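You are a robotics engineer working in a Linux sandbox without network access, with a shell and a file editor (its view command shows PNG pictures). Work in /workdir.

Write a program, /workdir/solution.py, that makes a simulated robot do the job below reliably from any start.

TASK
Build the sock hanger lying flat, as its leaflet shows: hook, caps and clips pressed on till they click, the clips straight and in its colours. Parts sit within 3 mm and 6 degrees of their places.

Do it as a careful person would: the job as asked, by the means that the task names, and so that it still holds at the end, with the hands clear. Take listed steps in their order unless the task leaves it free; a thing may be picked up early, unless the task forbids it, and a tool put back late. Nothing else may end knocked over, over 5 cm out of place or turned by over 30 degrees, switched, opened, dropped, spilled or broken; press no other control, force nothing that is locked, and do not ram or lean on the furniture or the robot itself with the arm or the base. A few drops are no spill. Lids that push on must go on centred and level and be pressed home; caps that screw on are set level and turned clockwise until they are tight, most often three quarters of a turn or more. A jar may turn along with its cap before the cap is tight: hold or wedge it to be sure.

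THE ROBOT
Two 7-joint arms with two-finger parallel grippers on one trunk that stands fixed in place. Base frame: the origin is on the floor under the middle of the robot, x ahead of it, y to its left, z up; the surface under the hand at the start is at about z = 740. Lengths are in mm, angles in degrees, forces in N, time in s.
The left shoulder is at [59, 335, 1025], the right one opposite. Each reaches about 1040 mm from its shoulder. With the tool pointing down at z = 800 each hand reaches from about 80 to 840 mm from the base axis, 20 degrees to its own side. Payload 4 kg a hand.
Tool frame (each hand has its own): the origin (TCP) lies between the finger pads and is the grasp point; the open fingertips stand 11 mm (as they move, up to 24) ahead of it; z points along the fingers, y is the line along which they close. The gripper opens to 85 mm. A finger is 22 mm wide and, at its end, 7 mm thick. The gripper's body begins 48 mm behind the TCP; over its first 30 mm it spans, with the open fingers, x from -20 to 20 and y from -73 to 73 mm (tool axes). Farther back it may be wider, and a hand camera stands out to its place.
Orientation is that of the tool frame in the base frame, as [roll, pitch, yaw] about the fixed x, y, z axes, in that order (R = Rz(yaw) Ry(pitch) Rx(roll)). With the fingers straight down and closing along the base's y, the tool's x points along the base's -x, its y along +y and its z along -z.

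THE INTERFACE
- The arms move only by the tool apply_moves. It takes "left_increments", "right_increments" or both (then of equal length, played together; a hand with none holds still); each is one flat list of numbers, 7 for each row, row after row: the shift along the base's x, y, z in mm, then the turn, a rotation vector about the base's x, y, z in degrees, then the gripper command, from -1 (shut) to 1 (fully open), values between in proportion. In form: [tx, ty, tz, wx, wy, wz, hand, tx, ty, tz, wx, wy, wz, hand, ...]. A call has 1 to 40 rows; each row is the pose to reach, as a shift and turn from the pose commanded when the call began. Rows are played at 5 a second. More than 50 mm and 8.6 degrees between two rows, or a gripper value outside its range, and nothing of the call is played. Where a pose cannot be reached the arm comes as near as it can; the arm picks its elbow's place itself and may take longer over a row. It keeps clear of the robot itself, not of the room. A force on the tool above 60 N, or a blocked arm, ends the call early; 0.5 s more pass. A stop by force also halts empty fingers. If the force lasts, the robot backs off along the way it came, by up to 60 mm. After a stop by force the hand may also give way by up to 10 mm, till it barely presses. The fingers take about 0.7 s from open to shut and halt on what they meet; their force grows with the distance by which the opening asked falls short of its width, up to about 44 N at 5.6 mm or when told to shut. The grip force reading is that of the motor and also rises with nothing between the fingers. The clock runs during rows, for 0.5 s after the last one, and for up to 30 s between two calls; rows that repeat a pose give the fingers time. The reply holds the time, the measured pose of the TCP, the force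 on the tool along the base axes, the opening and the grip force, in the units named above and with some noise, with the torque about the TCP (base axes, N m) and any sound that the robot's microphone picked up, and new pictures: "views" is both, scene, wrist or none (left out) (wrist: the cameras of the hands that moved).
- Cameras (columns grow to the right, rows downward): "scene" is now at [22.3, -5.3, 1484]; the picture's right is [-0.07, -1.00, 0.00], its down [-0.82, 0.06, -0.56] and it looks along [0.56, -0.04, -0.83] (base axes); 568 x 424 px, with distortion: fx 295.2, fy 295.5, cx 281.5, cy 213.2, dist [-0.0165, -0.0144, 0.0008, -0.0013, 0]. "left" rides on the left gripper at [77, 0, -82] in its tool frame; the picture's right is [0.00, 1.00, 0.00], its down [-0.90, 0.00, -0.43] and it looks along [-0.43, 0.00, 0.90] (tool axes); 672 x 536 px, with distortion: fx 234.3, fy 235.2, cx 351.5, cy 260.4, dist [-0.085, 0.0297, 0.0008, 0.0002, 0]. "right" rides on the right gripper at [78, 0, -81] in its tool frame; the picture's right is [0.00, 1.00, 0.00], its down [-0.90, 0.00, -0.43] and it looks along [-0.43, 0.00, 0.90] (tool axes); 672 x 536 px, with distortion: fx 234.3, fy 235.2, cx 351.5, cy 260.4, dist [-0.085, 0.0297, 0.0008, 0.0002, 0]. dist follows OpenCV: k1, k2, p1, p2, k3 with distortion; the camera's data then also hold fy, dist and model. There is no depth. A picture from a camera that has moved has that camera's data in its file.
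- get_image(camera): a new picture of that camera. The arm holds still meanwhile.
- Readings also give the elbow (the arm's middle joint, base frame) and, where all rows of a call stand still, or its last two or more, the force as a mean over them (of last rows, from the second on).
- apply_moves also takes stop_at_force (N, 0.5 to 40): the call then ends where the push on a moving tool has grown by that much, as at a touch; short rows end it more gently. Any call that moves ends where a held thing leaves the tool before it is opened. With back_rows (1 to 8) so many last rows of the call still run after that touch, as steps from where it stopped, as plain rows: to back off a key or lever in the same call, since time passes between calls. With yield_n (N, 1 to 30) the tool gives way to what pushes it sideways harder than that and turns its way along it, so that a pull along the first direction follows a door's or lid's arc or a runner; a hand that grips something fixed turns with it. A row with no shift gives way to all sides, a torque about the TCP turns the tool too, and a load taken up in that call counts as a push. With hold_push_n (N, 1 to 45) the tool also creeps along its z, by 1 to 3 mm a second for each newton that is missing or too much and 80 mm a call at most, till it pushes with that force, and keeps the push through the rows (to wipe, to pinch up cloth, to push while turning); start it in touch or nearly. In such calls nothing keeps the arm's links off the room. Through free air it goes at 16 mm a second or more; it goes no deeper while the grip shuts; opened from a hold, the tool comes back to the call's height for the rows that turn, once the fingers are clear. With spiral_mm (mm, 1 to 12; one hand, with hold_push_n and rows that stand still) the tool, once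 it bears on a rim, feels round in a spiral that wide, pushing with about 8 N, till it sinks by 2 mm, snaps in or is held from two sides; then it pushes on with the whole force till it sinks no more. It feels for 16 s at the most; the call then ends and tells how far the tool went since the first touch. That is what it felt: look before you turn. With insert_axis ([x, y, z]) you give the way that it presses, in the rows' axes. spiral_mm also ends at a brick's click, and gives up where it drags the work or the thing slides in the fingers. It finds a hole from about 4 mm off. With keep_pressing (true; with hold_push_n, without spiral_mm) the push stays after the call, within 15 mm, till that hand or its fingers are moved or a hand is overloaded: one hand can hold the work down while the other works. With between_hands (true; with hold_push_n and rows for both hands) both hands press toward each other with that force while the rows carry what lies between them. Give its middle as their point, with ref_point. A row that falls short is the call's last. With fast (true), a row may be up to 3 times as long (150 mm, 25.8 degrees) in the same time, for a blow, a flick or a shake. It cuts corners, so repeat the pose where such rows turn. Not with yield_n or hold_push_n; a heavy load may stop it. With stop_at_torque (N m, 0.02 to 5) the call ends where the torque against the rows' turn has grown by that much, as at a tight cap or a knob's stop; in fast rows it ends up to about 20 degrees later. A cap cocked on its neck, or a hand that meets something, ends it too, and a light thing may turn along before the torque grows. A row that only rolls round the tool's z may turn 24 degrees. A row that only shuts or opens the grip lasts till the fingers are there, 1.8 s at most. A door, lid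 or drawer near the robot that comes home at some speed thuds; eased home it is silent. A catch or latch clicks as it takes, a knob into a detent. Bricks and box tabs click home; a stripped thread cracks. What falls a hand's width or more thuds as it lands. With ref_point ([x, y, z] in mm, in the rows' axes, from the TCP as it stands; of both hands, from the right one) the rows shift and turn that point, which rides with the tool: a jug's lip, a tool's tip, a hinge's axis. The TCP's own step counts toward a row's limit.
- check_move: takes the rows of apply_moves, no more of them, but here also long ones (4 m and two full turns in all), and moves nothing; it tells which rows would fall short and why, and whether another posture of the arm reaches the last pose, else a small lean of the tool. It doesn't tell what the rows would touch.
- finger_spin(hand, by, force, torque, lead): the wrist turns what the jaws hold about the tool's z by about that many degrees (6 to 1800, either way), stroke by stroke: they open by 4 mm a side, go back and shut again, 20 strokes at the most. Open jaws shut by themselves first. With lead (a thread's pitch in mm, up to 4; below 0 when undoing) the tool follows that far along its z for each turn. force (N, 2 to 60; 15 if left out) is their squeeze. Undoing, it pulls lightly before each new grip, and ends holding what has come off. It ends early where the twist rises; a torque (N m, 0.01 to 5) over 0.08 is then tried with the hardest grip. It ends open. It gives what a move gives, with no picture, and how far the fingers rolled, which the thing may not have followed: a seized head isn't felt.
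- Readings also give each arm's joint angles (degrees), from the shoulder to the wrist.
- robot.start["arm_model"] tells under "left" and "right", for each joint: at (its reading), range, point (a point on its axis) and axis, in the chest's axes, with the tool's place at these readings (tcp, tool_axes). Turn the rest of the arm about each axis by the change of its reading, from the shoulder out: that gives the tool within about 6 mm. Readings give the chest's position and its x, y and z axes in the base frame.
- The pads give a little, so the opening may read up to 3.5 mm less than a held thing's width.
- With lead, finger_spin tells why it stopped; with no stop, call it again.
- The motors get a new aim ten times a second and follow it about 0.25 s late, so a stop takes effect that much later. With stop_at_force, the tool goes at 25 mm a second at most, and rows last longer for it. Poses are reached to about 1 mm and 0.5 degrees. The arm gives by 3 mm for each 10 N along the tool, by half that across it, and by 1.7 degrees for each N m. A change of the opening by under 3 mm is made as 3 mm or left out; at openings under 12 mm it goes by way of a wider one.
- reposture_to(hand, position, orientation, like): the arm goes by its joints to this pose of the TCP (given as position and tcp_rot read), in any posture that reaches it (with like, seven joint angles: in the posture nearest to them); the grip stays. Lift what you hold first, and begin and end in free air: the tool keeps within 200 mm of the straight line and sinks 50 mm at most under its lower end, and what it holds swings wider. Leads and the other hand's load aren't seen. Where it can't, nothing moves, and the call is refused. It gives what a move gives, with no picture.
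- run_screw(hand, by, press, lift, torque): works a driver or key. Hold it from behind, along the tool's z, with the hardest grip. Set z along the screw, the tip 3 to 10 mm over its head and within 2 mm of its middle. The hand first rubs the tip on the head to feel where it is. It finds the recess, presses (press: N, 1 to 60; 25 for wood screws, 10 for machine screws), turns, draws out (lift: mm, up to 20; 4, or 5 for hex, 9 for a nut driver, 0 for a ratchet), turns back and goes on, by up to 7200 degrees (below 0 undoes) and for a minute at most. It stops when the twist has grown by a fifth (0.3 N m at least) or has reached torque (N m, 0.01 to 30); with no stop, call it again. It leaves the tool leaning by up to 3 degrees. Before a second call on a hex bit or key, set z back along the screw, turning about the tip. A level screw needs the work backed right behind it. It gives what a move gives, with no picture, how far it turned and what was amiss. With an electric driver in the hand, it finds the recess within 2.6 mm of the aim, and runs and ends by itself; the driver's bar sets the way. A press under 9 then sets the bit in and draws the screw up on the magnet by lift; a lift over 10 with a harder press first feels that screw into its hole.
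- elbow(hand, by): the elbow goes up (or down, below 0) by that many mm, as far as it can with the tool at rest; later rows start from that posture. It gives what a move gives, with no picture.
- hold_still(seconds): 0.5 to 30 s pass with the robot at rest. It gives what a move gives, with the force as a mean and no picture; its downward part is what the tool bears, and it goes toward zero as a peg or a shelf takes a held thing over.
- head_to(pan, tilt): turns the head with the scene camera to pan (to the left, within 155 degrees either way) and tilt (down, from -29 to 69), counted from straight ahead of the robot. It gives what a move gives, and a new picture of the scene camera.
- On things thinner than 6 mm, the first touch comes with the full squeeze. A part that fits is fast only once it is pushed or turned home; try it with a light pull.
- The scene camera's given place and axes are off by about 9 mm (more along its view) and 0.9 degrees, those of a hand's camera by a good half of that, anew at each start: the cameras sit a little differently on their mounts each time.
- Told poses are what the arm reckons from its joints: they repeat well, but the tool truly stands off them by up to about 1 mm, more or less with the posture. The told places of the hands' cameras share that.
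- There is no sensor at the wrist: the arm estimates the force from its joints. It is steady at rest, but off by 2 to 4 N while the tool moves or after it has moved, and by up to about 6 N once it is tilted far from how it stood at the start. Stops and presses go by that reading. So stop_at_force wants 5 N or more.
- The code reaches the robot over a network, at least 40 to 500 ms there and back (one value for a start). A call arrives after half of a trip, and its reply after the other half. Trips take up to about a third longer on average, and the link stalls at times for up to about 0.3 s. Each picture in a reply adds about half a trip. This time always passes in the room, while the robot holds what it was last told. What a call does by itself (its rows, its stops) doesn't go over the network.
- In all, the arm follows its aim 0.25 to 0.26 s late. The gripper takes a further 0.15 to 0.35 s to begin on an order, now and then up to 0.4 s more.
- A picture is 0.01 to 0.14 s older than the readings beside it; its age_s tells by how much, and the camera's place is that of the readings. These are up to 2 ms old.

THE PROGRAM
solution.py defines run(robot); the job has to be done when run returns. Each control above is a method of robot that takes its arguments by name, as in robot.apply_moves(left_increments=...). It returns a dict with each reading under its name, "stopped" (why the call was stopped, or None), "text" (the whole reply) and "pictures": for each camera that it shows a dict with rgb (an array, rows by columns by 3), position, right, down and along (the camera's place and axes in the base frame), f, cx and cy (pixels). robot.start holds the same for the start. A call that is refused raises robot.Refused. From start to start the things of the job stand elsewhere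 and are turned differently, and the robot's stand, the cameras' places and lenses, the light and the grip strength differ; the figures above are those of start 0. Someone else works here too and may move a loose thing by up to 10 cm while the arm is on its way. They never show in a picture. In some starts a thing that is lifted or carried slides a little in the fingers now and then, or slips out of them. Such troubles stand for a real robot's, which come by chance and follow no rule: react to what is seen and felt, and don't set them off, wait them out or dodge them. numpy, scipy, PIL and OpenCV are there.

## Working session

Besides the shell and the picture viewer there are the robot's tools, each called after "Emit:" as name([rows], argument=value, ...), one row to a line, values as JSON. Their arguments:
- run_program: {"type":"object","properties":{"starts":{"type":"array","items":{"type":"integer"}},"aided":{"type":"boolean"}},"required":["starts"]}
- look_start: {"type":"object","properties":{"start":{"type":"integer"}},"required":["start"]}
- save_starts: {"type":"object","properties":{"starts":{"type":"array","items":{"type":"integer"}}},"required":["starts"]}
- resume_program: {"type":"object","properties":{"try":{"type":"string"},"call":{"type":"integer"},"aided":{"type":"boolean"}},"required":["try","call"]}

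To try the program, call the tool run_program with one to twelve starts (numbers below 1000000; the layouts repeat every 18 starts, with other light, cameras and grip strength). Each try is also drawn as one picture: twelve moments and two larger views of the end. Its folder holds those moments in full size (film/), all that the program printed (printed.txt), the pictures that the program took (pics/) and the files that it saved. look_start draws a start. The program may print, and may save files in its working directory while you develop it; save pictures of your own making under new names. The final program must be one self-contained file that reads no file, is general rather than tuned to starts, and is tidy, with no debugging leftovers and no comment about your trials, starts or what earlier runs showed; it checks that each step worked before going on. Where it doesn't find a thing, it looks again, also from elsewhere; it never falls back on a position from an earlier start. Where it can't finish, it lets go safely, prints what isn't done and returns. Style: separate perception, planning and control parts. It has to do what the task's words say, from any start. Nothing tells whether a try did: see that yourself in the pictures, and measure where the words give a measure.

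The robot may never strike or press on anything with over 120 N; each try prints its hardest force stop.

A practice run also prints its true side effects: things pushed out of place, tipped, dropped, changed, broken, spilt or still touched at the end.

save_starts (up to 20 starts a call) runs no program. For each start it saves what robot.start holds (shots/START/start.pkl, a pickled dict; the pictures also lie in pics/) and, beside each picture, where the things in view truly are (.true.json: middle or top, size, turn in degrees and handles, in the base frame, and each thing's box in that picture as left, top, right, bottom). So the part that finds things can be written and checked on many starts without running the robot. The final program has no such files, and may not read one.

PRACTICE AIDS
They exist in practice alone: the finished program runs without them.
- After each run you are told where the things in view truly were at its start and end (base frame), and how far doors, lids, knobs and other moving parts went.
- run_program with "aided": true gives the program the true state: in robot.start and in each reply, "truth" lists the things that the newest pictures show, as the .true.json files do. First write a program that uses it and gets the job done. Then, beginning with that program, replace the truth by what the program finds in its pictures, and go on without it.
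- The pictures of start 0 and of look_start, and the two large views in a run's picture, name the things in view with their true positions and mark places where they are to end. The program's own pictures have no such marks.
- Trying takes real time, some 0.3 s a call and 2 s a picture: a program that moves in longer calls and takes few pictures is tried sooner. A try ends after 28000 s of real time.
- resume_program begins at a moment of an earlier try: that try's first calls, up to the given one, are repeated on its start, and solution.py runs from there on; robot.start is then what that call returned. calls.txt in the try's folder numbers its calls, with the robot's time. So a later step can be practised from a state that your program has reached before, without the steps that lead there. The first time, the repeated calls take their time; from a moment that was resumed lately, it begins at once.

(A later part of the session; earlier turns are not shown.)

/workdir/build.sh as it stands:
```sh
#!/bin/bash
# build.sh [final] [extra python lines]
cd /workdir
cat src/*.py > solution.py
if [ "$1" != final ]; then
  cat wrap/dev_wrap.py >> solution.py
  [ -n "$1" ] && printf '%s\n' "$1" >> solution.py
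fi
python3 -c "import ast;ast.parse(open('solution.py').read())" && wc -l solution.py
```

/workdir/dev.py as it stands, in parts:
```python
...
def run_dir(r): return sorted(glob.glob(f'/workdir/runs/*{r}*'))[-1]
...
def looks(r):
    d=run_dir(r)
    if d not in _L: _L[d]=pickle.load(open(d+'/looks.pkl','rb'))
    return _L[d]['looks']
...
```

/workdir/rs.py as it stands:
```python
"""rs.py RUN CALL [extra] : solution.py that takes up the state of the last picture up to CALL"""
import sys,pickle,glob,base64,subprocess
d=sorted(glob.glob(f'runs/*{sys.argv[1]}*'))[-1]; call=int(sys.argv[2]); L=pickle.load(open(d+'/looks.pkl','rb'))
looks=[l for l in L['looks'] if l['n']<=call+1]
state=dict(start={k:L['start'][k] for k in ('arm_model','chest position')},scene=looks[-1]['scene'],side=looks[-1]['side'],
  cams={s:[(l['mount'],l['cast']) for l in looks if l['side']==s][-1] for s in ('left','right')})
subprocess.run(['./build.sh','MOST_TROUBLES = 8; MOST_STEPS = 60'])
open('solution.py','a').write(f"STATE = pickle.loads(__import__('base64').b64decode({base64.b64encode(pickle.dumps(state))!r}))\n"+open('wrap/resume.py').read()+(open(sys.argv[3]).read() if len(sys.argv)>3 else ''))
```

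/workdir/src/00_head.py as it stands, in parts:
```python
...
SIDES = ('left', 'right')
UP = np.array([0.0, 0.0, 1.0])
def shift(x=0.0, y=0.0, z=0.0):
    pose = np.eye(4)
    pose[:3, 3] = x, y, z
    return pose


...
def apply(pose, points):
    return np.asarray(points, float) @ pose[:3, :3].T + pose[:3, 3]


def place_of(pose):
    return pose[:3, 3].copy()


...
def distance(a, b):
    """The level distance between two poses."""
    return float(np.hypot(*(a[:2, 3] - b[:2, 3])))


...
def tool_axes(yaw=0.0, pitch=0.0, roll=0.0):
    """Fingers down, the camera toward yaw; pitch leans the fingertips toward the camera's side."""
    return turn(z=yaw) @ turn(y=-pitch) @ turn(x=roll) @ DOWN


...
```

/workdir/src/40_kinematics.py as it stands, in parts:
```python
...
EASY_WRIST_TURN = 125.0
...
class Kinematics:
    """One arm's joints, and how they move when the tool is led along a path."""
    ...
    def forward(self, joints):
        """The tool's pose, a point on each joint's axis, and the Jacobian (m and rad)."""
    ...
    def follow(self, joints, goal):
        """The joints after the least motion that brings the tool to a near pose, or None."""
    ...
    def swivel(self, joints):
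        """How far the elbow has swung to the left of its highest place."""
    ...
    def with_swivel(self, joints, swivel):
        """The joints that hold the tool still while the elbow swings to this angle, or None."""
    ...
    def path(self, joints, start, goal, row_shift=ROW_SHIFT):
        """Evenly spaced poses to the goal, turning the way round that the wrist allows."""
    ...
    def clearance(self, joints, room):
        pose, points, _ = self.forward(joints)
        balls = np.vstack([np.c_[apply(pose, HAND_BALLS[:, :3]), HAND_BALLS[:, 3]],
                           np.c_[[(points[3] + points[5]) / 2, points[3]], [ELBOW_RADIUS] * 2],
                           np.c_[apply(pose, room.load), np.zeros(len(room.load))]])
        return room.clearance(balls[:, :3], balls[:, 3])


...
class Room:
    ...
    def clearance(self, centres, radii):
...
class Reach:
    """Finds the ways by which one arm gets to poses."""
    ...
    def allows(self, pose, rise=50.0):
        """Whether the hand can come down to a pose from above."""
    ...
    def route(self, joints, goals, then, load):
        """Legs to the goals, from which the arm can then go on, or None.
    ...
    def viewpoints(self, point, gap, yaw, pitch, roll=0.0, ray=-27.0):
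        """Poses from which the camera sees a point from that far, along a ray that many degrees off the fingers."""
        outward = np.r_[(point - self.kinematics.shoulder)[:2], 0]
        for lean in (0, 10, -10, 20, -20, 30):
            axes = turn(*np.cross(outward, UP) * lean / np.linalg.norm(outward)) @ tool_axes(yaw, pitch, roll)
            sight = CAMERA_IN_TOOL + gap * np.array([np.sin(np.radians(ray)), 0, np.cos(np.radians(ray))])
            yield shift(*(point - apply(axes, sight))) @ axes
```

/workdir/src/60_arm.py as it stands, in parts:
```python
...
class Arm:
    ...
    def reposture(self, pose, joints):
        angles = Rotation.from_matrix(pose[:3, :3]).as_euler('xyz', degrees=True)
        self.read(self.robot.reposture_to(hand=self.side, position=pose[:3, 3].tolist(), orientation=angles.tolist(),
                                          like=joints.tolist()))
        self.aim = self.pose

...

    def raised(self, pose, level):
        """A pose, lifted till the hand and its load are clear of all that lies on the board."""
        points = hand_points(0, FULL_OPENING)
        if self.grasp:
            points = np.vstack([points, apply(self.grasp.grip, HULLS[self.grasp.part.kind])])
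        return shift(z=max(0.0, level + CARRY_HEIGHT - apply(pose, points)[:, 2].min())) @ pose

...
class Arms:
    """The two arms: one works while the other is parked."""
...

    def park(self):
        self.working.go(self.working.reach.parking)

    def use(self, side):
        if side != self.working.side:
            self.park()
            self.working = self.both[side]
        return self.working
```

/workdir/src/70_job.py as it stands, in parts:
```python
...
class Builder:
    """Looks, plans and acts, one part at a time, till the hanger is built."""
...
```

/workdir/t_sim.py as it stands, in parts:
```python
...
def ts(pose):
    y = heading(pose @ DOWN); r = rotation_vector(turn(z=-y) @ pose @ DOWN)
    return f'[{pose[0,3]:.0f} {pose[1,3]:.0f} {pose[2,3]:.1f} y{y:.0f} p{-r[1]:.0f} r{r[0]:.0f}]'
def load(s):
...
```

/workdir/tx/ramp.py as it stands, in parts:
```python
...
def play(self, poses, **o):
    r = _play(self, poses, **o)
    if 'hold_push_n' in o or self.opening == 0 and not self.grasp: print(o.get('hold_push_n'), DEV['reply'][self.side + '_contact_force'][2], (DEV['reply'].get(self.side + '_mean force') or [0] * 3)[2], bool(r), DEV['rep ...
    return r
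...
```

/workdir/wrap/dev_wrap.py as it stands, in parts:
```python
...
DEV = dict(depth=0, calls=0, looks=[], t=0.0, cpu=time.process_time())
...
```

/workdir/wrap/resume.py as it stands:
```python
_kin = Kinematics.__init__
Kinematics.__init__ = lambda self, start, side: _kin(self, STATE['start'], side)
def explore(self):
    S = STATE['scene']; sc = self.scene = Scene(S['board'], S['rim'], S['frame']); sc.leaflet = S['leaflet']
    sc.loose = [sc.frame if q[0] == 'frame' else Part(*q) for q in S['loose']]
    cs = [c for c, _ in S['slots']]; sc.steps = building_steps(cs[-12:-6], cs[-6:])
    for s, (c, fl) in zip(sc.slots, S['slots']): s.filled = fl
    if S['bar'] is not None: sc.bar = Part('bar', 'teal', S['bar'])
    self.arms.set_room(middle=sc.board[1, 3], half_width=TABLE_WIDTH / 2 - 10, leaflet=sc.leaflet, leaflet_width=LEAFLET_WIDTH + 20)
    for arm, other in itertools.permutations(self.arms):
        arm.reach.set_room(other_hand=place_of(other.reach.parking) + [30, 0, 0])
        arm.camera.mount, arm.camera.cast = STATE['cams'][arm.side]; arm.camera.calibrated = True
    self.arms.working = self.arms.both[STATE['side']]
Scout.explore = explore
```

```bash
cd /workdir && cat src/40_kinematics.py
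```

```text
# ======================================================================================
# Planning: the arm's reach and the room
# ======================================================================================

CAMERA_IN_TOOL = np.array([77.0, 0.0, -82.0])
WRIST_IN_TOOL = np.array([0.0, 0.0, -310.0])
HAND_BALLS = np.array([  # x, y, z in the tool frame and radius
    [0, 0, 5, 22], [0, 30, -20, 22], [0, -30, -20, 22], [0, 52, -60, 23], [0, -52, -60, 23],
    [0, 0, -90, 42], [77, 0, -92, 34], [0, 0, -150, 48], [0, 0, -230, 48], [0, 0, -310, 55]], float)
ELBOW_RADIUS, TRUNK_RADIUS = 80.0, 80.0
JOINT_MARGIN = np.array([75.0, 6.0, 75.0, 3.0, 8.0, 4.0, 8.0])  # the wide ones keep the shoulder from flipping over
JOINT_SPARE = np.array([4.0] * 6 + [12.0])  # left over in plans, whatever the way by which the arm comes
LEAST_SHOULDER_BEND, LEAST_ELBOW_BEND, LEAST_WRIST_BEND = 10.0, 18.0, 14.0
EASY_WRIST_TURN = 125.0
JOINT_STIFFNESS = np.array([930.0] * 4 + [415.0] * 3)  # N m per radian
GIVE_ALONG, GIVE_ACROSS, GIVE_AROUND = 0.32, 0.06, 1.2  # of the hand itself: mm per N, and degrees per N m
ROW_SHIFT, ROW_TURN = 45.0, 8.0


class Kinematics:
    """One arm's joints, and how they move when the tool is led along a path."""

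    def __init__(self, start, side):
        model, chest = start['arm_model'][side], np.array(start['chest position'])
        self.zero = np.array(model['at'], float)
        self.points = np.array(model['point']) + chest
        self.axes = np.array(model['axis']) / np.linalg.norm(model['axis'], axis=1)[:, None]
        self.cross = np.array([np.cross(np.eye(3), axis) for axis in self.axes])
        self.tool = shift(*(np.array(model['tcp']) + chest))
        self.tool[:3, :3] = Rotation.from_matrix(np.array(model['tool_axes']).T).as_matrix()
        limits = np.array(model['range'])
        self.low, self.high = limits[:, 0] + JOINT_MARGIN, limits[:, 1] - JOINT_MARGIN
        self.low[3], self.low[5] = LEAST_ELBOW_BEND, LEAST_WRIST_BEND
        self.shoulder = self.points[1]

    def forward(self, joints):
        """The tool's pose, a point on each joint's axis, and the Jacobian (m and rad)."""
        angles = np.radians(joints - self.zero)[:, None, None]
        turns = np.eye(3) + np.sin(angles) * self.cross + (1 - np.cos(angles)) * self.cross @ self.cross
        pose, points, axes = np.eye(4), np.empty((7, 3)), np.empty((7, 3))
        for i, (point, rotation) in enumerate(zip(self.points, turns)):
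            points[i], axes[i] = pose[:3, :3] @ point + pose[:3, 3], pose[:3, :3] @ self.axes[i]
            pose[:3, :3] = pose[:3, :3] @ rotation
            pose[:3, 3] = points[i] - pose[:3, :3] @ point
        pose = pose @ self.tool
        return pose, points, np.vstack([np.cross(axes, pose[:3, 3] - points).T / 1000, axes.T])

    def follow(self, joints, goal):
        """The joints after the least motion that brings the tool to a near pose, or None."""
        for _ in range(8):
            pose, _, jacobian = self.forward(joints)
            twist = goal[:3, :3] @ pose[:3, :3].T
            error = np.r_[(goal[:3, 3] - pose[:3, 3]) / 1000, (twist - twist.T)[[2, 0, 1], [1, 2, 0]] / 2]
            if np.abs(error).max() < 1e-3:
                return joints
            step = np.linalg.solve(jacobian @ jacobian.T + 1e-5 * np.eye(6), error)
            joints = joints + np.degrees(jacobian.T @ step)
        return None

    def give(self, joints, lever):
        """The shift and turn that have to be asked of the tool for each newton of push down at a lever."""
        pose, _, jacobian = self.forward(joints)
        torque, along = np.cross(lever / 1000, -UP), -pose[2, 2] * pose[:3, 2]
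        motion = jacobian @ (jacobian.T @ np.r_[-UP, torque] / JOINT_STIFFNESS)
        return (motion[:3] * 1000 + GIVE_ALONG * along - GIVE_ACROSS * (UP + along),
                np.degrees(motion[3:]) + GIVE_AROUND * torque)

    def swivel(self, joints):
        """How far the elbow has swung to the left of its highest place."""
        points = self.forward(joints)[1]
        reach = points[5] - points[1]
        left = np.cross(UP, reach)
        top = np.cross(reach, left)
        elbow = points[3] - points[1]
        return np.degrees(np.arctan2(elbow @ left / np.linalg.norm(left), elbow @ top / np.linalg.norm(top)))

    def with_swivel(self, joints, swivel):
        """The joints that hold the tool still while the elbow swings to this angle, or None."""
        pose = self.forward(joints)[0]
        for _ in range(30):
            now = self.swivel(joints)
            if abs(swivel - now) < 1:
                return joints
            idle = np.linalg.svd(self.forward(joints)[2])[2][-1]
            step = (swivel - now) / (self.swivel(joints + idle) - now)
            joints = self.follow(joints + idle * np.clip(step, -10, 10), pose)
            if joints is None:
                break
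        return None

    def path(self, joints, start, goal, row_shift=ROW_SHIFT):
        """Evenly spaced poses to the goal, turning the way round that the wrist allows."""
        yaws = [heading(pose @ DOWN) for pose in (start, goal)]
        tilts = [rotation_vector(turn(z=-yaw) @ pose @ DOWN) for yaw, pose in zip(yaws, (start, goal))]
        reaches = [apply(pose, WRIST_IN_TOOL) - self.shoulder for pose in (start, goal)]
        swing = wrap(np.degrees(np.arctan2(reaches[1][1], reaches[1][0]) - np.arctan2(reaches[0][1], reaches[0][0])))
        sense = -np.sign(self.axes[6] @ self.tool[:3, 2])
        spin = wrap(yaws[1] - yaws[0])
        if abs(spin) > 20:
            spin = min((spin - 360, spin, spin + 360), key=lambda s: abs(joints[6] + sense * (s - swing)))
        travel = goal[:3, 3] - start[:3, 3]
        count = int(np.ceil(max(1, np.linalg.norm(travel) / row_shift,
                                (abs(spin) + np.linalg.norm(tilts[1] - tilts[0])) / ROW_TURN)))
        return [shift(*(start[:3, 3] + s * travel)) @ turn(z=yaws[0] + s * spin)
                @ turn(*(tilts[0] + s * (tilts[1] - tilts[0]))) @ DOWN for s in np.arange(1, count + 1) / count]

    def rehearse(self, joints, goals, room, spare=False):
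        """The joints after passing through the goals, or None if a limit or the room is in the way."""
        pose = self.forward(joints)[0]
        low = np.minimum(self.low + spare * JOINT_SPARE, joints - 2)
        high = np.maximum(self.high - spare * JOINT_SPARE, joints + 2)
        least = min(4.0 * spare, self.clearance(joints, room) - 2)
        for goal in goals:
            for pose in self.path(joints, pose, goal):
                joints = self.follow(joints, pose)
                if joints is None or np.any(joints < low) or np.any(joints > high):
                    return None
                if self.clearance(joints, room) < least:
                    return None
        return joints

    def clearance(self, joints, room):
        pose, points, _ = self.forward(joints)
        balls = np.vstack([np.c_[apply(pose, HAND_BALLS[:, :3]), HAND_BALLS[:, 3]],
                           np.c_[[(points[3] + points[5]) / 2, points[3]], [ELBOW_RADIUS] * 2],
                           np.c_[apply(pose, room.load), np.zeros(len(room.load))]])
        return room.clearance(balls[:, :3], balls[:, 3])


@dataclass
class Room:
    """What an arm has to keep clear of: the walls at the table's sides, the trunk, the other hand and the leaflet."""
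    middle: float = 0.0
    half_width: float = 500.0
    leaflet: np.ndarray = None  # the middle of its lower edge; x points to its back, y along the edge
    leaflet_width: float = TABLE_WIDTH
    other_hand: np.ndarray = None
    load: np.ndarray = field(default_factory=lambda: np.zeros((0, 3)))  # points of a held part, in the tool frame

    def clearance(self, centres, radii):
        gaps = self.half_width - np.abs(centres[:, 1] - self.middle)
        gaps = np.minimum(gaps, np.hypot(*centres[:, :2].T) - TRUNK_RADIUS)
        if self.other_hand is not None:
            apart = centres - self.other_hand
            gaps = np.minimum(gaps, np.linalg.norm(np.c_[apart[:, :2], np.minimum(apart[:, 2], 0)], axis=1) - 110)
        if self.leaflet is not None:
            x, y, z = apply(inverse(self.leaflet), centres).T
            lean = np.radians(LEAFLET_LEAN)
            outside = np.array([z * np.sin(lean) - x * np.cos(lean), np.abs(y) - self.leaflet_width / 2,
                                z - LEAFLET_HEIGHT * np.cos(lean)])
            gaps = np.minimum(gaps, np.linalg.norm(np.maximum(outside, 0), axis=0))
        return float((gaps - radii).min() - 6)


class Reach:
    """Finds the ways by which one arm gets to poses."""
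    SWING_HEIGHT = 880.0  # the elbow is swung only with the hand this high
    LONGEST, EASY = 718.0, (460.0, 650.0)  # distances from the shoulder to the wrist

    def __init__(self, kinematics, side):
        self.kinematics, self.outward = kinematics, 1 if side == 'left' else -1
        self.room, self.known = Room(), {}
        self.neutral = shift(500, 260 * self.outward, self.SWING_HEIGHT) @ tool_axes(0, 0)
        joints = kinematics.zero
        for pose in kinematics.path(joints, kinematics.tool, self.neutral):
            joints = kinematics.with_swivel(kinematics.follow(joints, pose), 0)
        self.postures = [kinematics.with_swivel(joints, swivel) for swivel in (0, 15, -15)]

    @property
    def parking(self):
        """Where the hand waits while the other works."""
        aside = min(400, self.outward * self.room.middle + self.room.half_width - 140)
        return shift(250, self.outward * aside, 1000) @ tool_axes(0, 0)

    def set_room(self, **changes):
        self.room, self.known = replace(self.room, **changes), {}

    def stretch(self, wrists):
        return np.linalg.norm(wrists - self.kinematics.shoulder, axis=-1)

    def strain(self, wrists):
        """How far wrist places lie outside the easy range."""
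        stretch = self.stretch(wrists)
        return np.maximum(0, np.maximum(self.EASY[0] - stretch, stretch - self.EASY[1]))

    def allows(self, pose, rise=50.0):
        """Whether the hand can come down to a pose from above."""
        if self.stretch(apply(pose, WRIST_IN_TOOL)) > self.LONGEST:
            return False
        key = (*np.round(pose[:3, 3] / 3), *np.round(pose[:3, :3] * 40).ravel(), rise)
            way = [shift(z=rise) @ pose, pose]
            ends = (self.kinematics.rehearse(joints, way, self.room, spare=True) for joints in self.postures)
            self.known[key] = any(end is not None for end in ends)

    def route(self, joints, goals, then, load):
        """Legs to the goals, from which the arm can then go on, or None.

        A leg is a list of poses, and the joints to which the elbow is swung before it or None.
        """
        kinematics, room = self.kinematics, replace(self.room, load=load)

        def onward(joints, legs, swivels):
            for swivel in swivels:
                start = joints if swivel is None else kinematics.with_swivel(joints, swivel)
                if start is None or kinematics.clearance(start, room) < min(0, kinematics.clearance(joints, room)):
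                    continue
                end = kinematics.rehearse(start, legs[0] + (then if len(legs) == 1 else []), room)
                if end is None or swivel is None and len(legs) == 1 and abs(kinematics.swivel(end)) > 30:
                    continue
                swings = (0, 15, -15, 30, -30) if end[1] > LEAST_SHOULDER_BEND else ()
                rest = onward(end, legs[1:], (None, *swings)) if len(legs) > 1 else []
                if rest is not None:
                    return [(None if swivel is None else start, legs[0])] + rest
            return None

        pose = kinematics.forward(np.r_[joints[:6], np.clip(joints[6], -EASY_WRIST_TURN, EASY_WRIST_TURN)])[0]
        high = at_height(pose, max(pose[2, 3], self.SWING_HEIGHT))
        for legs in ([goals], [[high], goals], [[self.neutral], goals], [[high], [self.neutral], goals]):
            route = onward(joints, legs, [None])
            if route:
                return route
        return None

    def viewpoints(self, point, gap, yaw, pitch, roll=0.0, ray=-27.0):
        """Poses from which the camera sees a point from that far, along a ray that many degrees off the fingers."""
        outward = np.r_[(point - self.kinematics.shoulder)[:2], 0]
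        for lean in (0, 10, -10, 20, -20, 30):
            axes = turn(*np.cross(outward, UP) * lean / np.linalg.norm(outward)) @ tool_axes(yaw, pitch, roll)
            sight = CAMERA_IN_TOOL + gap * np.array([np.sin(np.radians(ray)), 0, np.cos(np.radians(ray))])
            yield shift(*(point - apply(axes, sight))) @ axes
```

View /workdir/runs/068_start97/film.png

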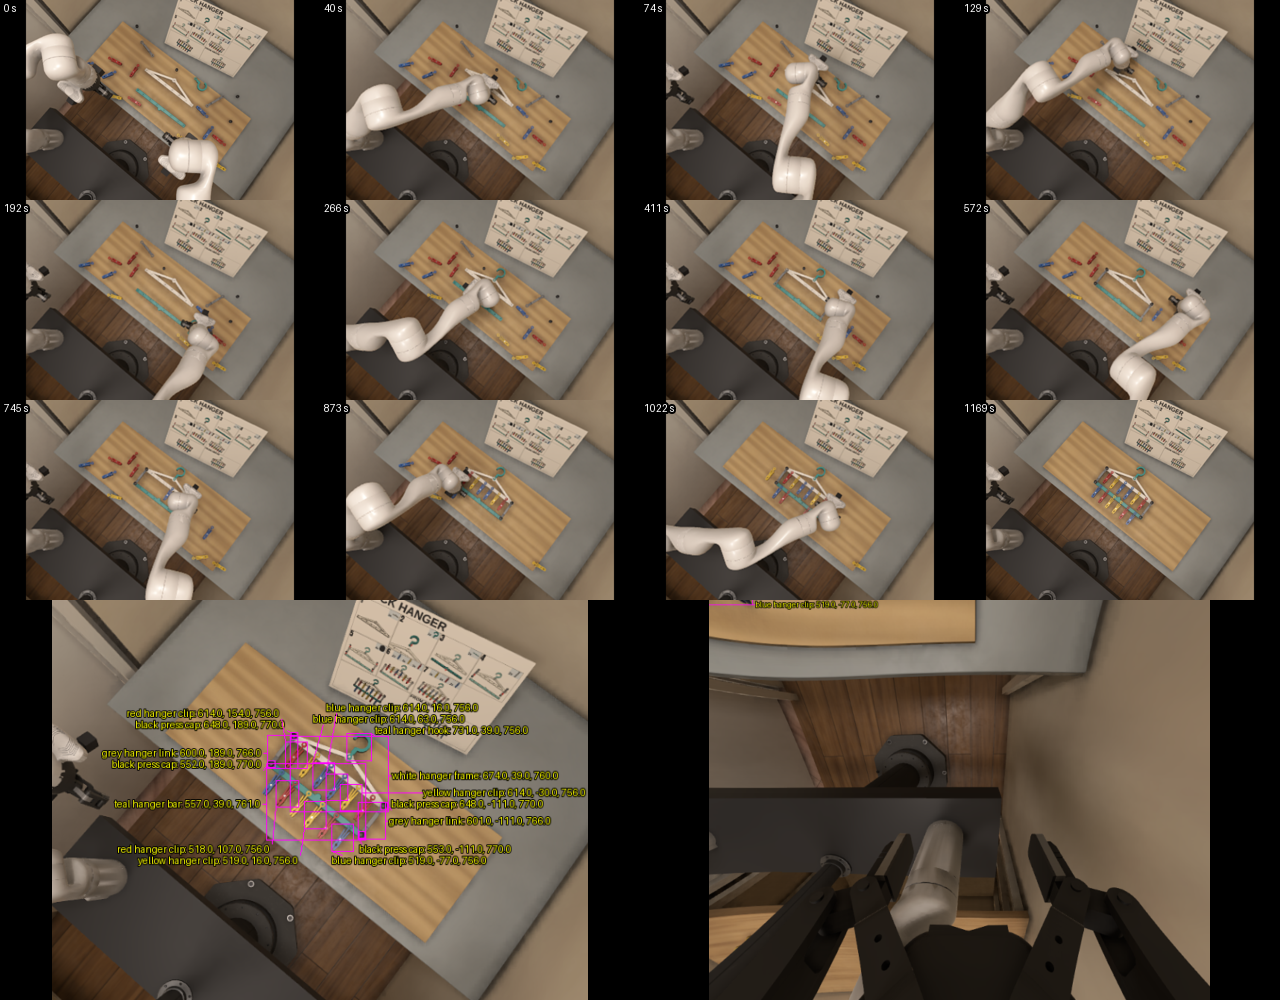

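```bash
cd /workdir && cat > solution.py <<'E'
def run(robot):
    s = robot.start
    print({k: s[k] for k in s if k.startswith('right_')}, s.get('stopped'), s.get('heard'))
    robot.get_image(camera='right')
E
```

```text
(no output)
```

Emit:
resume_program(try="068_start97", call=574)

```text
start 97: the program ran to its end; ended at 1074 s after 1 calls; force stops 0; side effects: none; picture: runs/069_start97/film.png
truly, at the start (base frame, mm): white hanger frame middle [665.0, 35.0, 760.0], turned -90.0 degrees; teal hanger bar middle [524.0, 2.0, 760.0], turned 91.0 degrees; grey hanger link middle [737.0, 262.0, 755.0], turned 166.0 degrees; grey hanger link middle [735.0, -201.0, 755.0], turned 69.0 degrees; teal hanger hook middle [758.0, -83.0, 756.0], turned 168.0 degrees; black press cap middle [807.0, 393.0, 746.0], turned 89.0 degrees; black press cap middle [743.0, 61.0, 755.0], turned -126.0 degrees; black press cap middle [699.0, -327.0, 755.0], turned 136.0 degrees; black press cap middle [832.0, -281.0, 746.0], turned 37.0 degrees; red hanger clip middle [469.0, 129.0, 756.0], turned 6.0 degrees; yellow hanger clip middle [471.0, -191.0, 756.0], turned -6.0 degrees; blue hanger clip middle [461.0, 461.0, 756.0], turned -130.0 degrees; blue hanger clip middle [580.0, -270.0, 756.0], turned -90.0 degrees; yellow hanger clip middle [481.0, -411.0, 755.0], turned 7.0 degrees; red hanger clip middle [597.0, 235.0, 756.0], turned -85.0 degrees; blue hanger clip middle [646.0, -181.0, 756.0], turned 172.0 degrees
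truly, at the end (base frame, mm): white hanger frame middle [673.0, 39.0, 760.0], turned -90.0 degrees; teal hanger bar middle [556.0, 38.0, 761.0], turned -90.0 degrees; grey hanger link middle [599.0, 189.0, 766.0], turned 91.0 degrees; grey hanger link middle [600.0, -111.0, 766.0], turned 91.0 degrees; teal hanger hook middle [731.0, 39.0, 756.0], turned -91.0 degrees; black press cap middle [551.0, 188.0, 770.0], turned 89.0 degrees; black press cap middle [647.0, 189.0, 770.0], turned -134.0 degrees; black press cap middle [648.0, -111.0, 770.0], turned 135.0 degrees; black press cap middle [552.0, -112.0, 770.0], turned -167.0 degrees; red hanger clip middle [517.0, 107.0, 756.0], turned -89.0 degrees; yellow hanger clip middle [613.0, -30.0, 756.0], turned -90.0 degrees; blue hanger clip middle [518.0, -77.0, 756.0], turned -90.0 degrees; blue hanger clip middle [613.0, 63.0, 756.0], turned -90.0 degrees; yellow hanger clip middle [481.0, -412.0, 755.0], turned 7.0 degrees; red hanger clip middle [613.0, 154.0, 756.0], turned -90.0 degrees; blue hanger clip middle [613.0, 16.0, 756.0], turned -90.0 degrees
{'right_position': [249.6, -400.1, 999.5], 'right_tcp_rot': [179.9, 0.1, 0.0], 'right_contact_force': [1.6, 0.5, 0.9], 'right_wrist_torque': [-0.12, 0.32, -0.05], 'right_width': 84.8, 'right_grasp_force': 0.0, 'right_joint angles': [37.3, -19.1, 42.0, 126.6, 13.7, 68.5, -2.0], 'right_elbow': [-42.1, -417.2, 1424.1]} None None
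```

Emit:
resume_program(try="068_start97", call=575)

```text
start 97: the program ran to its end; ended at 1077 s after 1 calls; force stops 0; side effects: none; picture: runs/070_start97/film.png
truly, at the start (base frame, mm): white hanger frame middle [665.0, 35.0, 760.0], turned -90.0 degrees; teal hanger bar middle [524.0, 2.0, 760.0], turned 91.0 degrees; grey hanger link middle [737.0, 262.0, 755.0], turned 166.0 degrees; grey hanger link middle [735.0, -201.0, 755.0], turned 69.0 degrees; teal hanger hook middle [758.0, -83.0, 756.0], turned 168.0 degrees; black press cap middle [807.0, 393.0, 746.0], turned 89.0 degrees; black press cap middle [743.0, 61.0, 755.0], turned -126.0 degrees; black press cap middle [699.0, -327.0, 755.0], turned 136.0 degrees; black press cap middle [832.0, -281.0, 746.0], turned 37.0 degrees; red hanger clip middle [469.0, 129.0, 756.0], turned 6.0 degrees; yellow hanger clip middle [471.0, -191.0, 756.0], turned -6.0 degrees; blue hanger clip middle [461.0, 461.0, 756.0], turned -130.0 degrees; blue hanger clip middle [580.0, -270.0, 756.0], turned -90.0 degrees; yellow hanger clip middle [481.0, -411.0, 755.0], turned 7.0 degrees; red hanger clip middle [597.0, 235.0, 756.0], turned -85.0 degrees; blue hanger clip middle [646.0, -181.0, 756.0], turned 172.0 degrees
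truly, at the end (base frame, mm): white hanger frame middle [673.0, 39.0, 760.0], turned -90.0 degrees; teal hanger bar middle [556.0, 38.0, 761.0], turned -90.0 degrees; grey hanger link middle [599.0, 189.0, 766.0], turned 91.0 degrees; grey hanger link middle [600.0, -111.0, 766.0], turned 91.0 degrees; teal hanger hook middle [731.0, 39.0, 756.0], turned -91.0 degrees; black press cap middle [551.0, 188.0, 770.0], turned 89.0 degrees; black press cap middle [647.0, 189.0, 770.0], turned -134.0 degrees; black press cap middle [648.0, -111.0, 770.0], turned 135.0 degrees; black press cap middle [552.0, -112.0, 770.0], turned -167.0 degrees; red hanger clip middle [517.0, 107.0, 756.0], turned -89.0 degrees; yellow hanger clip middle [613.0, -30.0, 756.0], turned -90.0 degrees; blue hanger clip middle [518.0, -77.0, 756.0], turned -90.0 degrees; blue hanger clip middle [613.0, 63.0, 756.0], turned -90.0 degrees; yellow hanger clip middle [481.0, -412.0, 755.0], turned 7.0 degrees; red hanger clip middle [613.0, 154.0, 756.0], turned -90.0 degrees; blue hanger clip middle [613.0, 16.0, 756.0], turned -90.0 degrees
{'right_position': [392.5, -420.3, 900.3], 'right_tcp_rot': [180.0, -6.9, 59.1], 'right_contact_force': [-0.1, 0.4, 0.0], 'right_wrist_torque': [-0.23, 0.02, -0.01], 'right_width': 84.8, 'right_grasp_force': 0.0, 'right_joint angles': [104.9, -31.4, 108.9, 120.7, 31.1, 49.5, 45.9], 'right_elbow': [127.9, -533.2, 1387.1]} stopped in row 10 (right hand): the arm was blocked (upper arm on something outside); the commanded pose is now the measured one None
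```

```bash
cd /workdir && cat > t_tmp.py <<'E'
from dev import *
L=pickle.load(open(run_dir('068_start97')+'/looks.pkl','rb')); K=Kinematics(L['start'],'right')
print(K.low,K.high)
j=np.array([37.3, -19.1, 42.0, 126.6, 13.7, 68.5, -2.0]); p=K.forward(j)[0]
for q in K.path(j,p,shift(483.3,-429.4,836.3)@tool_axes(96.7,12)):
    j=K.follow(j,q); print(place_of(q),j,K.forward(j)[1][3],round(K.swivel(j)))
E
python3 t_tmp.py; grep -n "right\|^ *#[0-9]* [0-9]*s r" runs/068_start97/log.txt | grep "#" | sed -n '/#5[0-7][0-9] /p' | tail -12 | cut -c1-150
```

```text
[-100. -120. -100.   18. -167.   14. -167.] [100. 120. 100. 142. 167. 113. 167.]
[ 266.54 -402.2   988.41] [ 40.76 -16.66  47.25 127.1   13.41  64.23   6.45] [ -23.2  -411.31 1429.34] -19
[ 283.22 -404.29  976.71] [ 44.54 -13.82  53.52 127.39  12.18  59.94  16.13] [  -2.59 -402.58 1434.69] -16
[ 299.89 -406.38  965.  ] [ 48.97 -10.28  61.35 127.45   9.35  55.72  27.76] [  20.79 -388.1  1439.88] -12
[ 316.56 -408.47  953.3 ] [ 54.53  -4.93  72.21 127.23   2.98  51.92  43.57] [  50.45 -360.08 1444.59] -6
[ 333.24 -410.57  941.6 ] [ 53.68   7.54  82.67 126.64 -14.43  51.33  72.3 ] [ 105.15 -286.85 1441.13] 11
[ 349.91 -412.66  929.9 ] [ 40.78  12.65  72.89 125.57 -22.01  51.21  86.96] [ 140.7  -273.3  1434.02] 16
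[ 366.58 -414.75  918.2 ] [ 32.55  16.63  66.29 124.07 -27.37  51.42  98.77] [ 171.1  -269.86 1426.3 ] 19
[ 383.26 -416.84  906.5 ] [ 25.94  20.2   60.66 122.17 -31.57  51.89 109.1 ] [ 199.05 -271.84 1417.77] 21
[ 399.93 -418.94  894.8 ] [ 20.51  23.57  55.75 119.86 -34.77  52.62 118.2 ] [ 224.88 -276.93 1408.36] 22
[ 416.61 -421.03  883.1 ] [ 15.97  26.83  51.42 117.13 -37.08  53.59 126.26] [ 248.95 -283.9  1398.  ] 23
[ 433.28 -423.12  871.4 ] [ 12.16  30.06  47.57 113.97 -38.6   54.79 133.41] [ 271.49 -291.97 1386.62] 23
[ 449.95 -425.21  859.7 ] [  8.93  33.26  44.15 110.4  -39.41  56.2  139.73] [ 292.69 -300.6  1374.17] 23
[ 466.63 -427.31  848.  ] [  6.21  36.48  41.09 106.42 -39.6   57.82 145.35] [ 312.68 -309.4  1360.63] 24
[ 483.3 -429.4  836.3] [  3.92  39.71  38.36 102.04 -39.24  59.64 150.36] [ 331.6  -318.09 1345.94] 24
1113:  #575 1076s r 15 [392.6 -420.4 900.5 y59.1 p6.9 r0.0] F [-0.  0.  0.] w84.8  STOP tside); the commanded pose is now the measured one 
1116:  #576 1077s r 2 [392.6 -420.3 900.4 y59.1 p6.9 r0.0] F [-0.  0.  0.] w84.8   
1118:    #577 1080s r 10 [249.6 -400.0 999.2 y-0.1 p0.3 r0.2] F [ 0. -1.  1.] w84.8   
```

```bash
cd /workdir && cat > t_tmp.py <<'E'
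from dev import *
L=pickle.load(open(run_dir('068_start97')+'/looks.pkl','rb')); K=Kinematics(L['start'],'right')
for rs,rt in ((22,4),(5,1)):
  for d in (0,3):
    j=np.array([37.3+d, -19.1, 42.0+d, 126.6, 13.7, 68.5, -2.0]); p=K.forward(j)[0]
    import dev; dev.ROW_TURN=rt
    for q in K.path(j,p,shift(392.5,-420.3,900.3)@tool_axes(59.1,6.9),rs):
        j=K.follow(j,q)
    print(rs,d,place_of(q),j,K.forward(j)[1][3],round(K.swivel(j)))
E
python3 t_tmp.py; cat t_route.py; sed -n 1,80p t_sim.py
```

```text
22 0 [ 392.5 -420.3  900.3] [ 22.7   22.19  57.82 120.67 -32.99  52.33 113.95] [ 214.35 -274.39 1412.37] 21
22 3 [ 392.5 -420.3  900.3] [ 22.8   22.24  57.99 120.67 -33.07  52.38 114.05] [ 214.61 -273.97 1412.21] 22
5 0 [ 392.5 -420.3  900.3] [ 21.63  21.66  56.16 120.65 -32.18  51.83 112.99] [ 211.88 -278.48 1413.91] 20
5 3 [ 392.5 -420.3  900.3] [ 22.69  22.19  57.81 120.67 -32.99  52.33 113.96] [ 214.36 -274.42 1412.37] 21
"""random chains of allowed poses: is there always a route?"""
from t_sim import *
rng=np.random.default_rng(int(sys.argv[2]))
np.set_printoptions(precision=0,suppress=True,linewidth=200)
bad=0;n=0;rep=0
for s in eval(sys.argv[1]):
    parts,st=pickle.load(open(f'data/scene{s}.pkl','rb')); argv=sys.argv; sys.argv=argv[:2]; sc,R=load(s); sys.argv=argv
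    for side in SIDES:
        r=R[side]; k=r.kinematics; j=r.postures[0]
        for i in range(60):
            if rng.random()<0.15: goals,then=[r.parking],[]
            else:
                while True:
                    p=apply(sc.board,[rng.uniform(-200,230),rng.uniform(-520,520),28])
                    big=rng.random()<0.25
                    T=shift(*p)@tool_axes(rng.uniform(-180,180),rng.choice([-76,50,58,-26] if big else [12,4,8,20]),0 if big or rng.random()<0.9 else rng.choice([-54,54]))
                    if r.allows(T): break
                goals,then=[shift(z=45)@T],[T]
            t0=time.time(); route=r.route(j,goals,then,np.zeros((0,3))); n+=1
            if route is None:
                bad+=1; print(s,side,'no way from',ts(k.forward(j)[0]),j,'to',ts(goals[0]),'neutral:',r.route(j,[r.neutral],[],np.zeros((0,3))) is not None,flush=True); j=r.postures[0]; continue
            for posture,leg in route:
                if posture is not None: j=posture; rep+=1
                j=k.rehearse(j,leg,r.room)
            if then:
                for g in then+goals:
                    for q in k.path(j,k.forward(j)[0],g): j=k.follow(j,q)
print(bad,'of',n,'repostures',rep)
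from dev import *
def ps(pose): return f'[{pose[0,3]:.0f} {pose[1,3]:.0f} {pose[2,3]:.1f} h{heading(pose):.0f}]'
def ts(pose):
    y = heading(pose @ DOWN); r = rotation_vector(turn(z=-y) @ pose @ DOWN)
    return f'[{pose[0,3]:.0f} {pose[1,3]:.0f} {pose[2,3]:.1f} y{y:.0f} p{-r[1]:.0f} r{r[0]:.0f}]'
def load(s):
    parts,st=pickle.load(open(f'data/scene{s}.pkl','rb')); B,rim,L=LAY[s]
    sc=Scene(B,rim,parts[0][2]); sc.leaflet=L
    sc.steps=building_steps('red yellow blue blue yellow red'.split(),'blue red yellow yellow red blue'.split())
    sc.loose+=[Part(*p) for p in parts[1:]]
    for p in sc.loose:
        if p.kind=='link' and p.rest==2: p.pose=turned_about(p.pose,p.middle,180*UP)@turn(x=222); p.rest=1
        if len(sys.argv)>2 and p.kind in ('link','hook','clip'): r=len(RESTS[p.kind])-1; p.pose,p.rest=sc.relief([]).settle(p.kind,r,*p.middle[:2],p.yaw),r
    R={side:Reach(Kinematics(st,side),side) for side in SIDES}
    for a,b in (SIDES,SIDES[::-1]): R[a].set_room(middle=B[1,3],half_width=TABLE_WIDTH/2-10,leaflet=L,leaflet_width=LEAFLET_WIDTH+20)
    for a,b in (SIDES,SIDES[::-1]): R[a].set_room(other_hand=place_of(R[b].parking)+[30,0,0])
    return sc,R
def sim(s,verbose=True):
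    sc,R=load(s); pl=Planner(sc,R); side='right'; n=0; tr=0; T=0; sw=0
    while (slots:=sc.next_slots()) and n<90:
        done=False
        for part,slot in itertools.product(sc.loose,slots):
            if part.kind==slot.kind in('frame','bar') and pl.in_place(part): sc.fill(slot,part); done=True; break
        if done: continue
        t0=time.time(); plan=pl.next_plan(slots,side); n+=1; T+=time.time()-t0
        if plan is None: print(s,'NO PLAN',[x.name for x in slots],[(p.name,p.rest,ps(p.pose)) for p in sc.loose if p.kind==slots[0].kind]); return
        sw+=side!=plan.side; side=plan.side; g=plan.grasp; p=g.part
        if verbose: print(f'{time.time()-t0:.1f}s',side[0],p.name,f'r{p.rest} t{slope(p.lean):.0f}',ps(p.pose),ts(g.tool),f'w{g.width:.0f}/{g.opening:.0f}','->',plan.slot.name if plan.slot else ps(plan.target)+ts(plan.target@inverse(g.grip)))
        sc.take(p)
        if plan.slot: p.pose=sc.place(plan.slot); sc.fill(plan.slot,p)
        else:
            tr+=1; p.pose,p.rest=g.handling.landing(p.kind,plan.target,sc.level),g.handling.rest; sc.loose.append(p); sc.passed_on=p; sc.fresh=[p]
    print(s,'done' if not slots else 'STUCK',n,'plans',tr,'transfers',sw,'switches',f'{T:.0f}s',flush=True)
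if __name__=='__main__':
    ss=eval(sys.argv[1])
    for s in ss: sim(s,len(ss)<2)
```

```bash
cd /workdir && cat > tx/elbow.py <<'E'
def step(self):
    arm = self.arms.both['right']; K = arm.kinematics; j = arm.joints
    for q in K.path(j, arm.pose, shift(483.3, -429.4, 836.3) @ tool_axes(96.7, 12)):
        j = K.follow(arm.joints, q); arm.play([q])
        print(arm.joints, (arm.joints - j).round(), DEV['reply']['right_elbow'], round(K.swivel(arm.joints)))
        if DEV['reply']['right_elbow'][1] < -480: break
    return True
Builder.step = step
Builder.undone = lambda self: []
Arms.park = lambda self: None
E
python3 rs.py 068_start97 574 tx/elbow.py
```

```text
2915 solution.py
```

Emit:
resume_program(try="068_start97", call=574)

```text
start 97: the program ran to its end; ended at 1083 s after 9 calls; force stops 0; side effects: none; picture: runs/071_start97/film.png
truly, at the start (base frame, mm): white hanger frame middle [665.0, 35.0, 760.0], turned -90.0 degrees; teal hanger bar middle [524.0, 2.0, 760.0], turned 91.0 degrees; grey hanger link middle [737.0, 262.0, 755.0], turned 166.0 degrees; grey hanger link middle [735.0, -201.0, 755.0], turned 69.0 degrees; teal hanger hook middle [758.0, -83.0, 756.0], turned 168.0 degrees; black press cap middle [807.0, 393.0, 746.0], turned 89.0 degrees; black press cap middle [743.0, 61.0, 755.0], turned -126.0 degrees; black press cap middle [699.0, -327.0, 755.0], turned 136.0 degrees; black press cap middle [832.0, -281.0, 746.0], turned 37.0 degrees; red hanger clip middle [469.0, 129.0, 756.0], turned 6.0 degrees; yellow hanger clip middle [471.0, -191.0, 756.0], turned -6.0 degrees; blue hanger clip middle [461.0, 461.0, 756.0], turned -130.0 degrees; blue hanger clip middle [580.0, -270.0, 756.0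], turned -90.0 degrees; yellow hanger clip middle [481.0, -411.0, 755.0], turned 7.0 degrees; red hanger clip middle [597.0, 235.0, 756.0], turned -85.0 degrees; blue hanger clip middle [646.0, -181.0, 756.0], turned 172.0 degrees
truly, at the end (base frame, mm): white hanger frame middle [673.0, 39.0, 760.0], turned -90.0 degrees; teal hanger bar middle [556.0, 38.0, 761.0], turned -90.0 degrees; grey hanger link middle [599.0, 189.0, 766.0], turned 91.0 degrees; grey hanger link middle [600.0, -111.0, 766.0], turned 91.0 degrees; teal hanger hook middle [731.0, 39.0, 756.0], turned -91.0 degrees; black press cap middle [551.0, 188.0, 770.0], turned 89.0 degrees; black press cap middle [647.0, 189.0, 770.0], turned -134.0 degrees; black press cap middle [648.0, -111.0, 770.0], turned 135.0 degrees; black press cap middle [552.0, -112.0, 770.0], turned -167.0 degrees; red hanger clip middle [517.0, 107.0, 756.0], turned -89.0 degrees; yellow hanger clip middle [613.0, -30.0, 756.0], turned -90.0 degrees; blue hanger clip middle [518.0, -77.0, 756.0], turned -90.0 degrees; blue hanger clip middle [613.0, 63.0, 756.0], turned -90.0 degrees; yellow hanger clip middle [481.0, -412.0, 755.0], turned 7.0 degrees; red hanger clip middle [613.0, 154.0, 756.0], turned -90.0 degrees; blue hanger clip middle [613.0, 16.0, 756.0], turned -90.0 degrees
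[ 40.5 -16.2  47.2 127.1  13.2  64.2   6.5] [-0.  0. -0. -0. -0.  0.  0.] [-21.0, -409.1, 1429.9] -18
[ 44.  -13.5  53.3 127.3  12.   60.   16.7] [-0.  0.  0. -0. -0.  0.  0.] [-1.9, -400.9, 1435.1] -16
[ 51.7 -10.8  63.5 127.3  10.   56.1  26.8] [ 4. -1.  3. -0.  1.  1. -1.] [21.0, -393.1, 1439.0] -13
[ 63.1  -8.4  77.8 127.3   7.4  52.3  38.1] [ 5. -2.  3. -0.  3.  0. -4.] [44.0, -384.0, 1442.0] -10
[ 82.8 -10.4  97.4 126.9   9.4  49.1  43.5] [-4. -3. -7.  0.  4.  0. -5.] [64.1, -401.0, 1440.1] -12
[ 94.2 -16.9 104.8 125.6  16.6  48.2  42.4] [-0. -1. -1. -0.  1.  0. -2.] [82.1, -445.2, 1429.1] -19
[ 99.6 -22.2 107.9 124.1  21.9  47.7  43.8] [ 0. -0. -0. -0.  0.  0. -0.] [99.1, -479.0, 1417.1] -25
[103.5 -27.3 109.8 122.4  26.5  47.6  46.4] [-0. -0. -0.  0.  0.  0. -0.] [117.0, -509.0, 1402.0] -29
The sock hanger is built.
```

```bash
cd /workdir && python3 - <<'E'
import sys; sys.path.insert(0,'/workdir'); from ed import *
sub(KIN,"EASY_WRIST_TURN = 125.0\n","LEAST_SHOULDER_PLAY, EASY_WRIST_TURN = 35.0, 125.0\n")
sub(KIN,'''class Kinematics:''','''def shoulder_play(joints):
    """How far the shoulder is from its dead point, near which the elbow may swing out to either side."""
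    return np.hypot(joints[1], 90 - abs(joints[2]))


class Kinematics:''')
sub(KIN,'''        least = min(4.0 * spare, self.clearance(joints, room) - 2)
''','''        least = min(4.0 * spare, self.clearance(joints, room) - 2)
        least_play = min(LEAST_SHOULDER_PLAY + 4.0 * spare, shoulder_play(joints) - 5)
''')
sub(KIN,'''                if self.clearance(joints, room) < least:''','''                if shoulder_play(joints) < least_play or self.clearance(joints, room) < least:''')
sub(KIN,'''    def rehearse(self''','''    def with_elbow_up(self, joints, goal):
        """The joints after going to a goal with the elbow at its highest."""
        for pose in self.path(joints, self.forward(joints)[0], goal):
            joints = self.with_swivel(self.follow(joints, pose), 0)
        return joints

    def rehearse(self''')
sub(KIN,'''        joints = kinematics.zero
        for pose in kinematics.path(joints, kinematics.tool, self.neutral):
            joints = kinematics.with_swivel(kinematics.follow(joints, pose), 0)
''','''        joints = kinematics.with_elbow_up(kinematics.zero, self.neutral)
''')
sub(A,'''    def raised(self''','''    def park(self):
        reach = self.reach
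        if distance(self.pose, reach.parking) > 5:
            self.go(reach.neutral)
            self.reposture(reach.parking, self.kinematics.with_elbow_up(reach.postures[0], reach.parking))

    def raised(self''')
sub(A,"        self.working.go(self.working.reach.parking)","        self.working.park()")
E
cat > t_route2.py <<'E'
"""random chains of looks and grasps"""
from t_sim import *
import dev
rng=np.random.default_rng(1); dev.LEAST_SHOULDER_PLAY=float(sys.argv[2])
np.set_printoptions(precision=0,suppress=True,linewidth=200)
bad=n=rep=lean=blind=0; plays=[]; worst=[]
def go(r,j,goals,then):
    global rep
    k=r.kinematics; route=r.route(j,goals,then,np.zeros((0,3)))
    if route is None: return None
    m=99
    for posture,leg in route+[(None,then+goals[-1:])]:
        if posture is not None: j=posture; rep+=1
        for g in leg:
            for q in k.path(j,k.forward(j)[0],g): j=k.follow(j,q); m=min(m,shoulder_play(j))
    plays.append(m); return j
for s in eval(sys.argv[1]):
    argv=sys.argv; sys.argv=argv[:2]; sc,R=load(s); sys.argv=argv
    for side in SIDES:
        r=R[side]; k=r.kinematics
        r0=Reach(k,side); j=go(r0,k.zero,[shift(380,280*r.outward,1000)@tool_axes(0,20)],[])
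        if j is None: print(s,side,'no first way',k.zero); j=r.postures[0]
        else:
            j2=j
            for ahead,pitch in ((420,35),(400,5)):
                j2=go(r0,j2,[shift(ahead,280*r.outward,1000)@tool_axes(0,pitch)],[])
                if j2 is None: print(s,side,'no second way'); break
        for i in range(24):
            n+=1
            if i==0 or rng.random()<0.3:
                e=go(r,j,[r.neutral],[])
                if e is None: bad+=1; print(s,side,'no way to neutral',j); e=r.postures[0]
                j=k.with_elbow_up(r.postures[0],r.parking)
                js=[e+(j-e)*t for t in np.linspace(0,1,12)]
                worst.append((min(k.clearance(x,r.room) for x in js),min(k.forward(x)[0][2,3] for x in js),shoulder_play(j)))
            while True:
                p=apply(sc.board,[rng.uniform(-200,230),rng.uniform(-520,520),28])
                yaw=rng.uniform(-180,180); T=shift(*p)@tool_axes(yaw,rng.choice([12,4,8,20]))
                if r.allows(T): break
            gap=rng.choice([185,185,230,290]); e=None
            for c,V in enumerate(V for y in yaw+np.array([0,45,-45,90,-90,180]) for V in r.viewpoints(p-22*UP,gap,y,12)):
                e=go(r,j,[V],[])
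                if e is not None: break
            if e is None: blind+=1; print(s,side,'blind',j,p); e=j
            lean+=c>0; j=e
            e=go(r,j,[shift(z=45)@T],[T])
            if e is None: bad+=1; print(s,side,'no way from',ts(k.forward(j)[0]),j,'to',ts(T)); e=r.postures[0]
            j=e
plays=np.array(plays); print(bad,'of',n,'repostures',rep,'leans',lean,'blind',blind,'plays<20,30,35',[(plays<x).sum() for x in (20,30,35)],len(plays),'park',np.min(worst,0))
E
(time python3 t_route2.py "range(18)" 0) > v/r0.txt 2>&1 & (time python3 t_route2.py "range(18)" 35) > v/r35.txt 2>&1; wait; cat v/r0.txt v/r35.txt
```

```text
6 right no second way
6 right no way to neutral [-65. -17. -59. 125. -23.  46.  19.]
11 right no second way
11 right no way to neutral [-65. -17. -59. 125. -23.  46.  18.]
12 left no second way
14 right no second way
14 right no way to neutral [-65. -17. -59. 125. -23.  46.  18.]
3 of 864 repostures 429 leans 38 blind 0 plays<20,30,35 [np.int64(2), np.int64(3), np.int64(10)] 2107 park [  2. 880.  88.]

real	1m11.714s
user	1m11.363s
sys	0m0.032s
7 left no second way
7 left no way to neutral [-48. -11. -50. 125. -11.  43.   4.]
11 right no second way
11 right no way to neutral [-65. -17. -59. 125. -23.  46.  18.]
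12 left no second way
12 left no way to neutral [-51. -12. -52. 125. -13.  43.   6.]
15 left no second way
15 left no way to neutral [-41. -10. -45. 125.  -8.  42.   1.]
17 right no second way
17 right no way to neutral [-41. -10. -45. 125.  -8.  42.   1.]
5 of 864 repostures 427 leans 38 blind 0 plays<20,30,35 [np.int64(0), np.int64(0), np.int64(1)] 2104 park [  2. 880.  88.]

real	1m11.871s
user	1m11.341s
sys	0m0.040s
```

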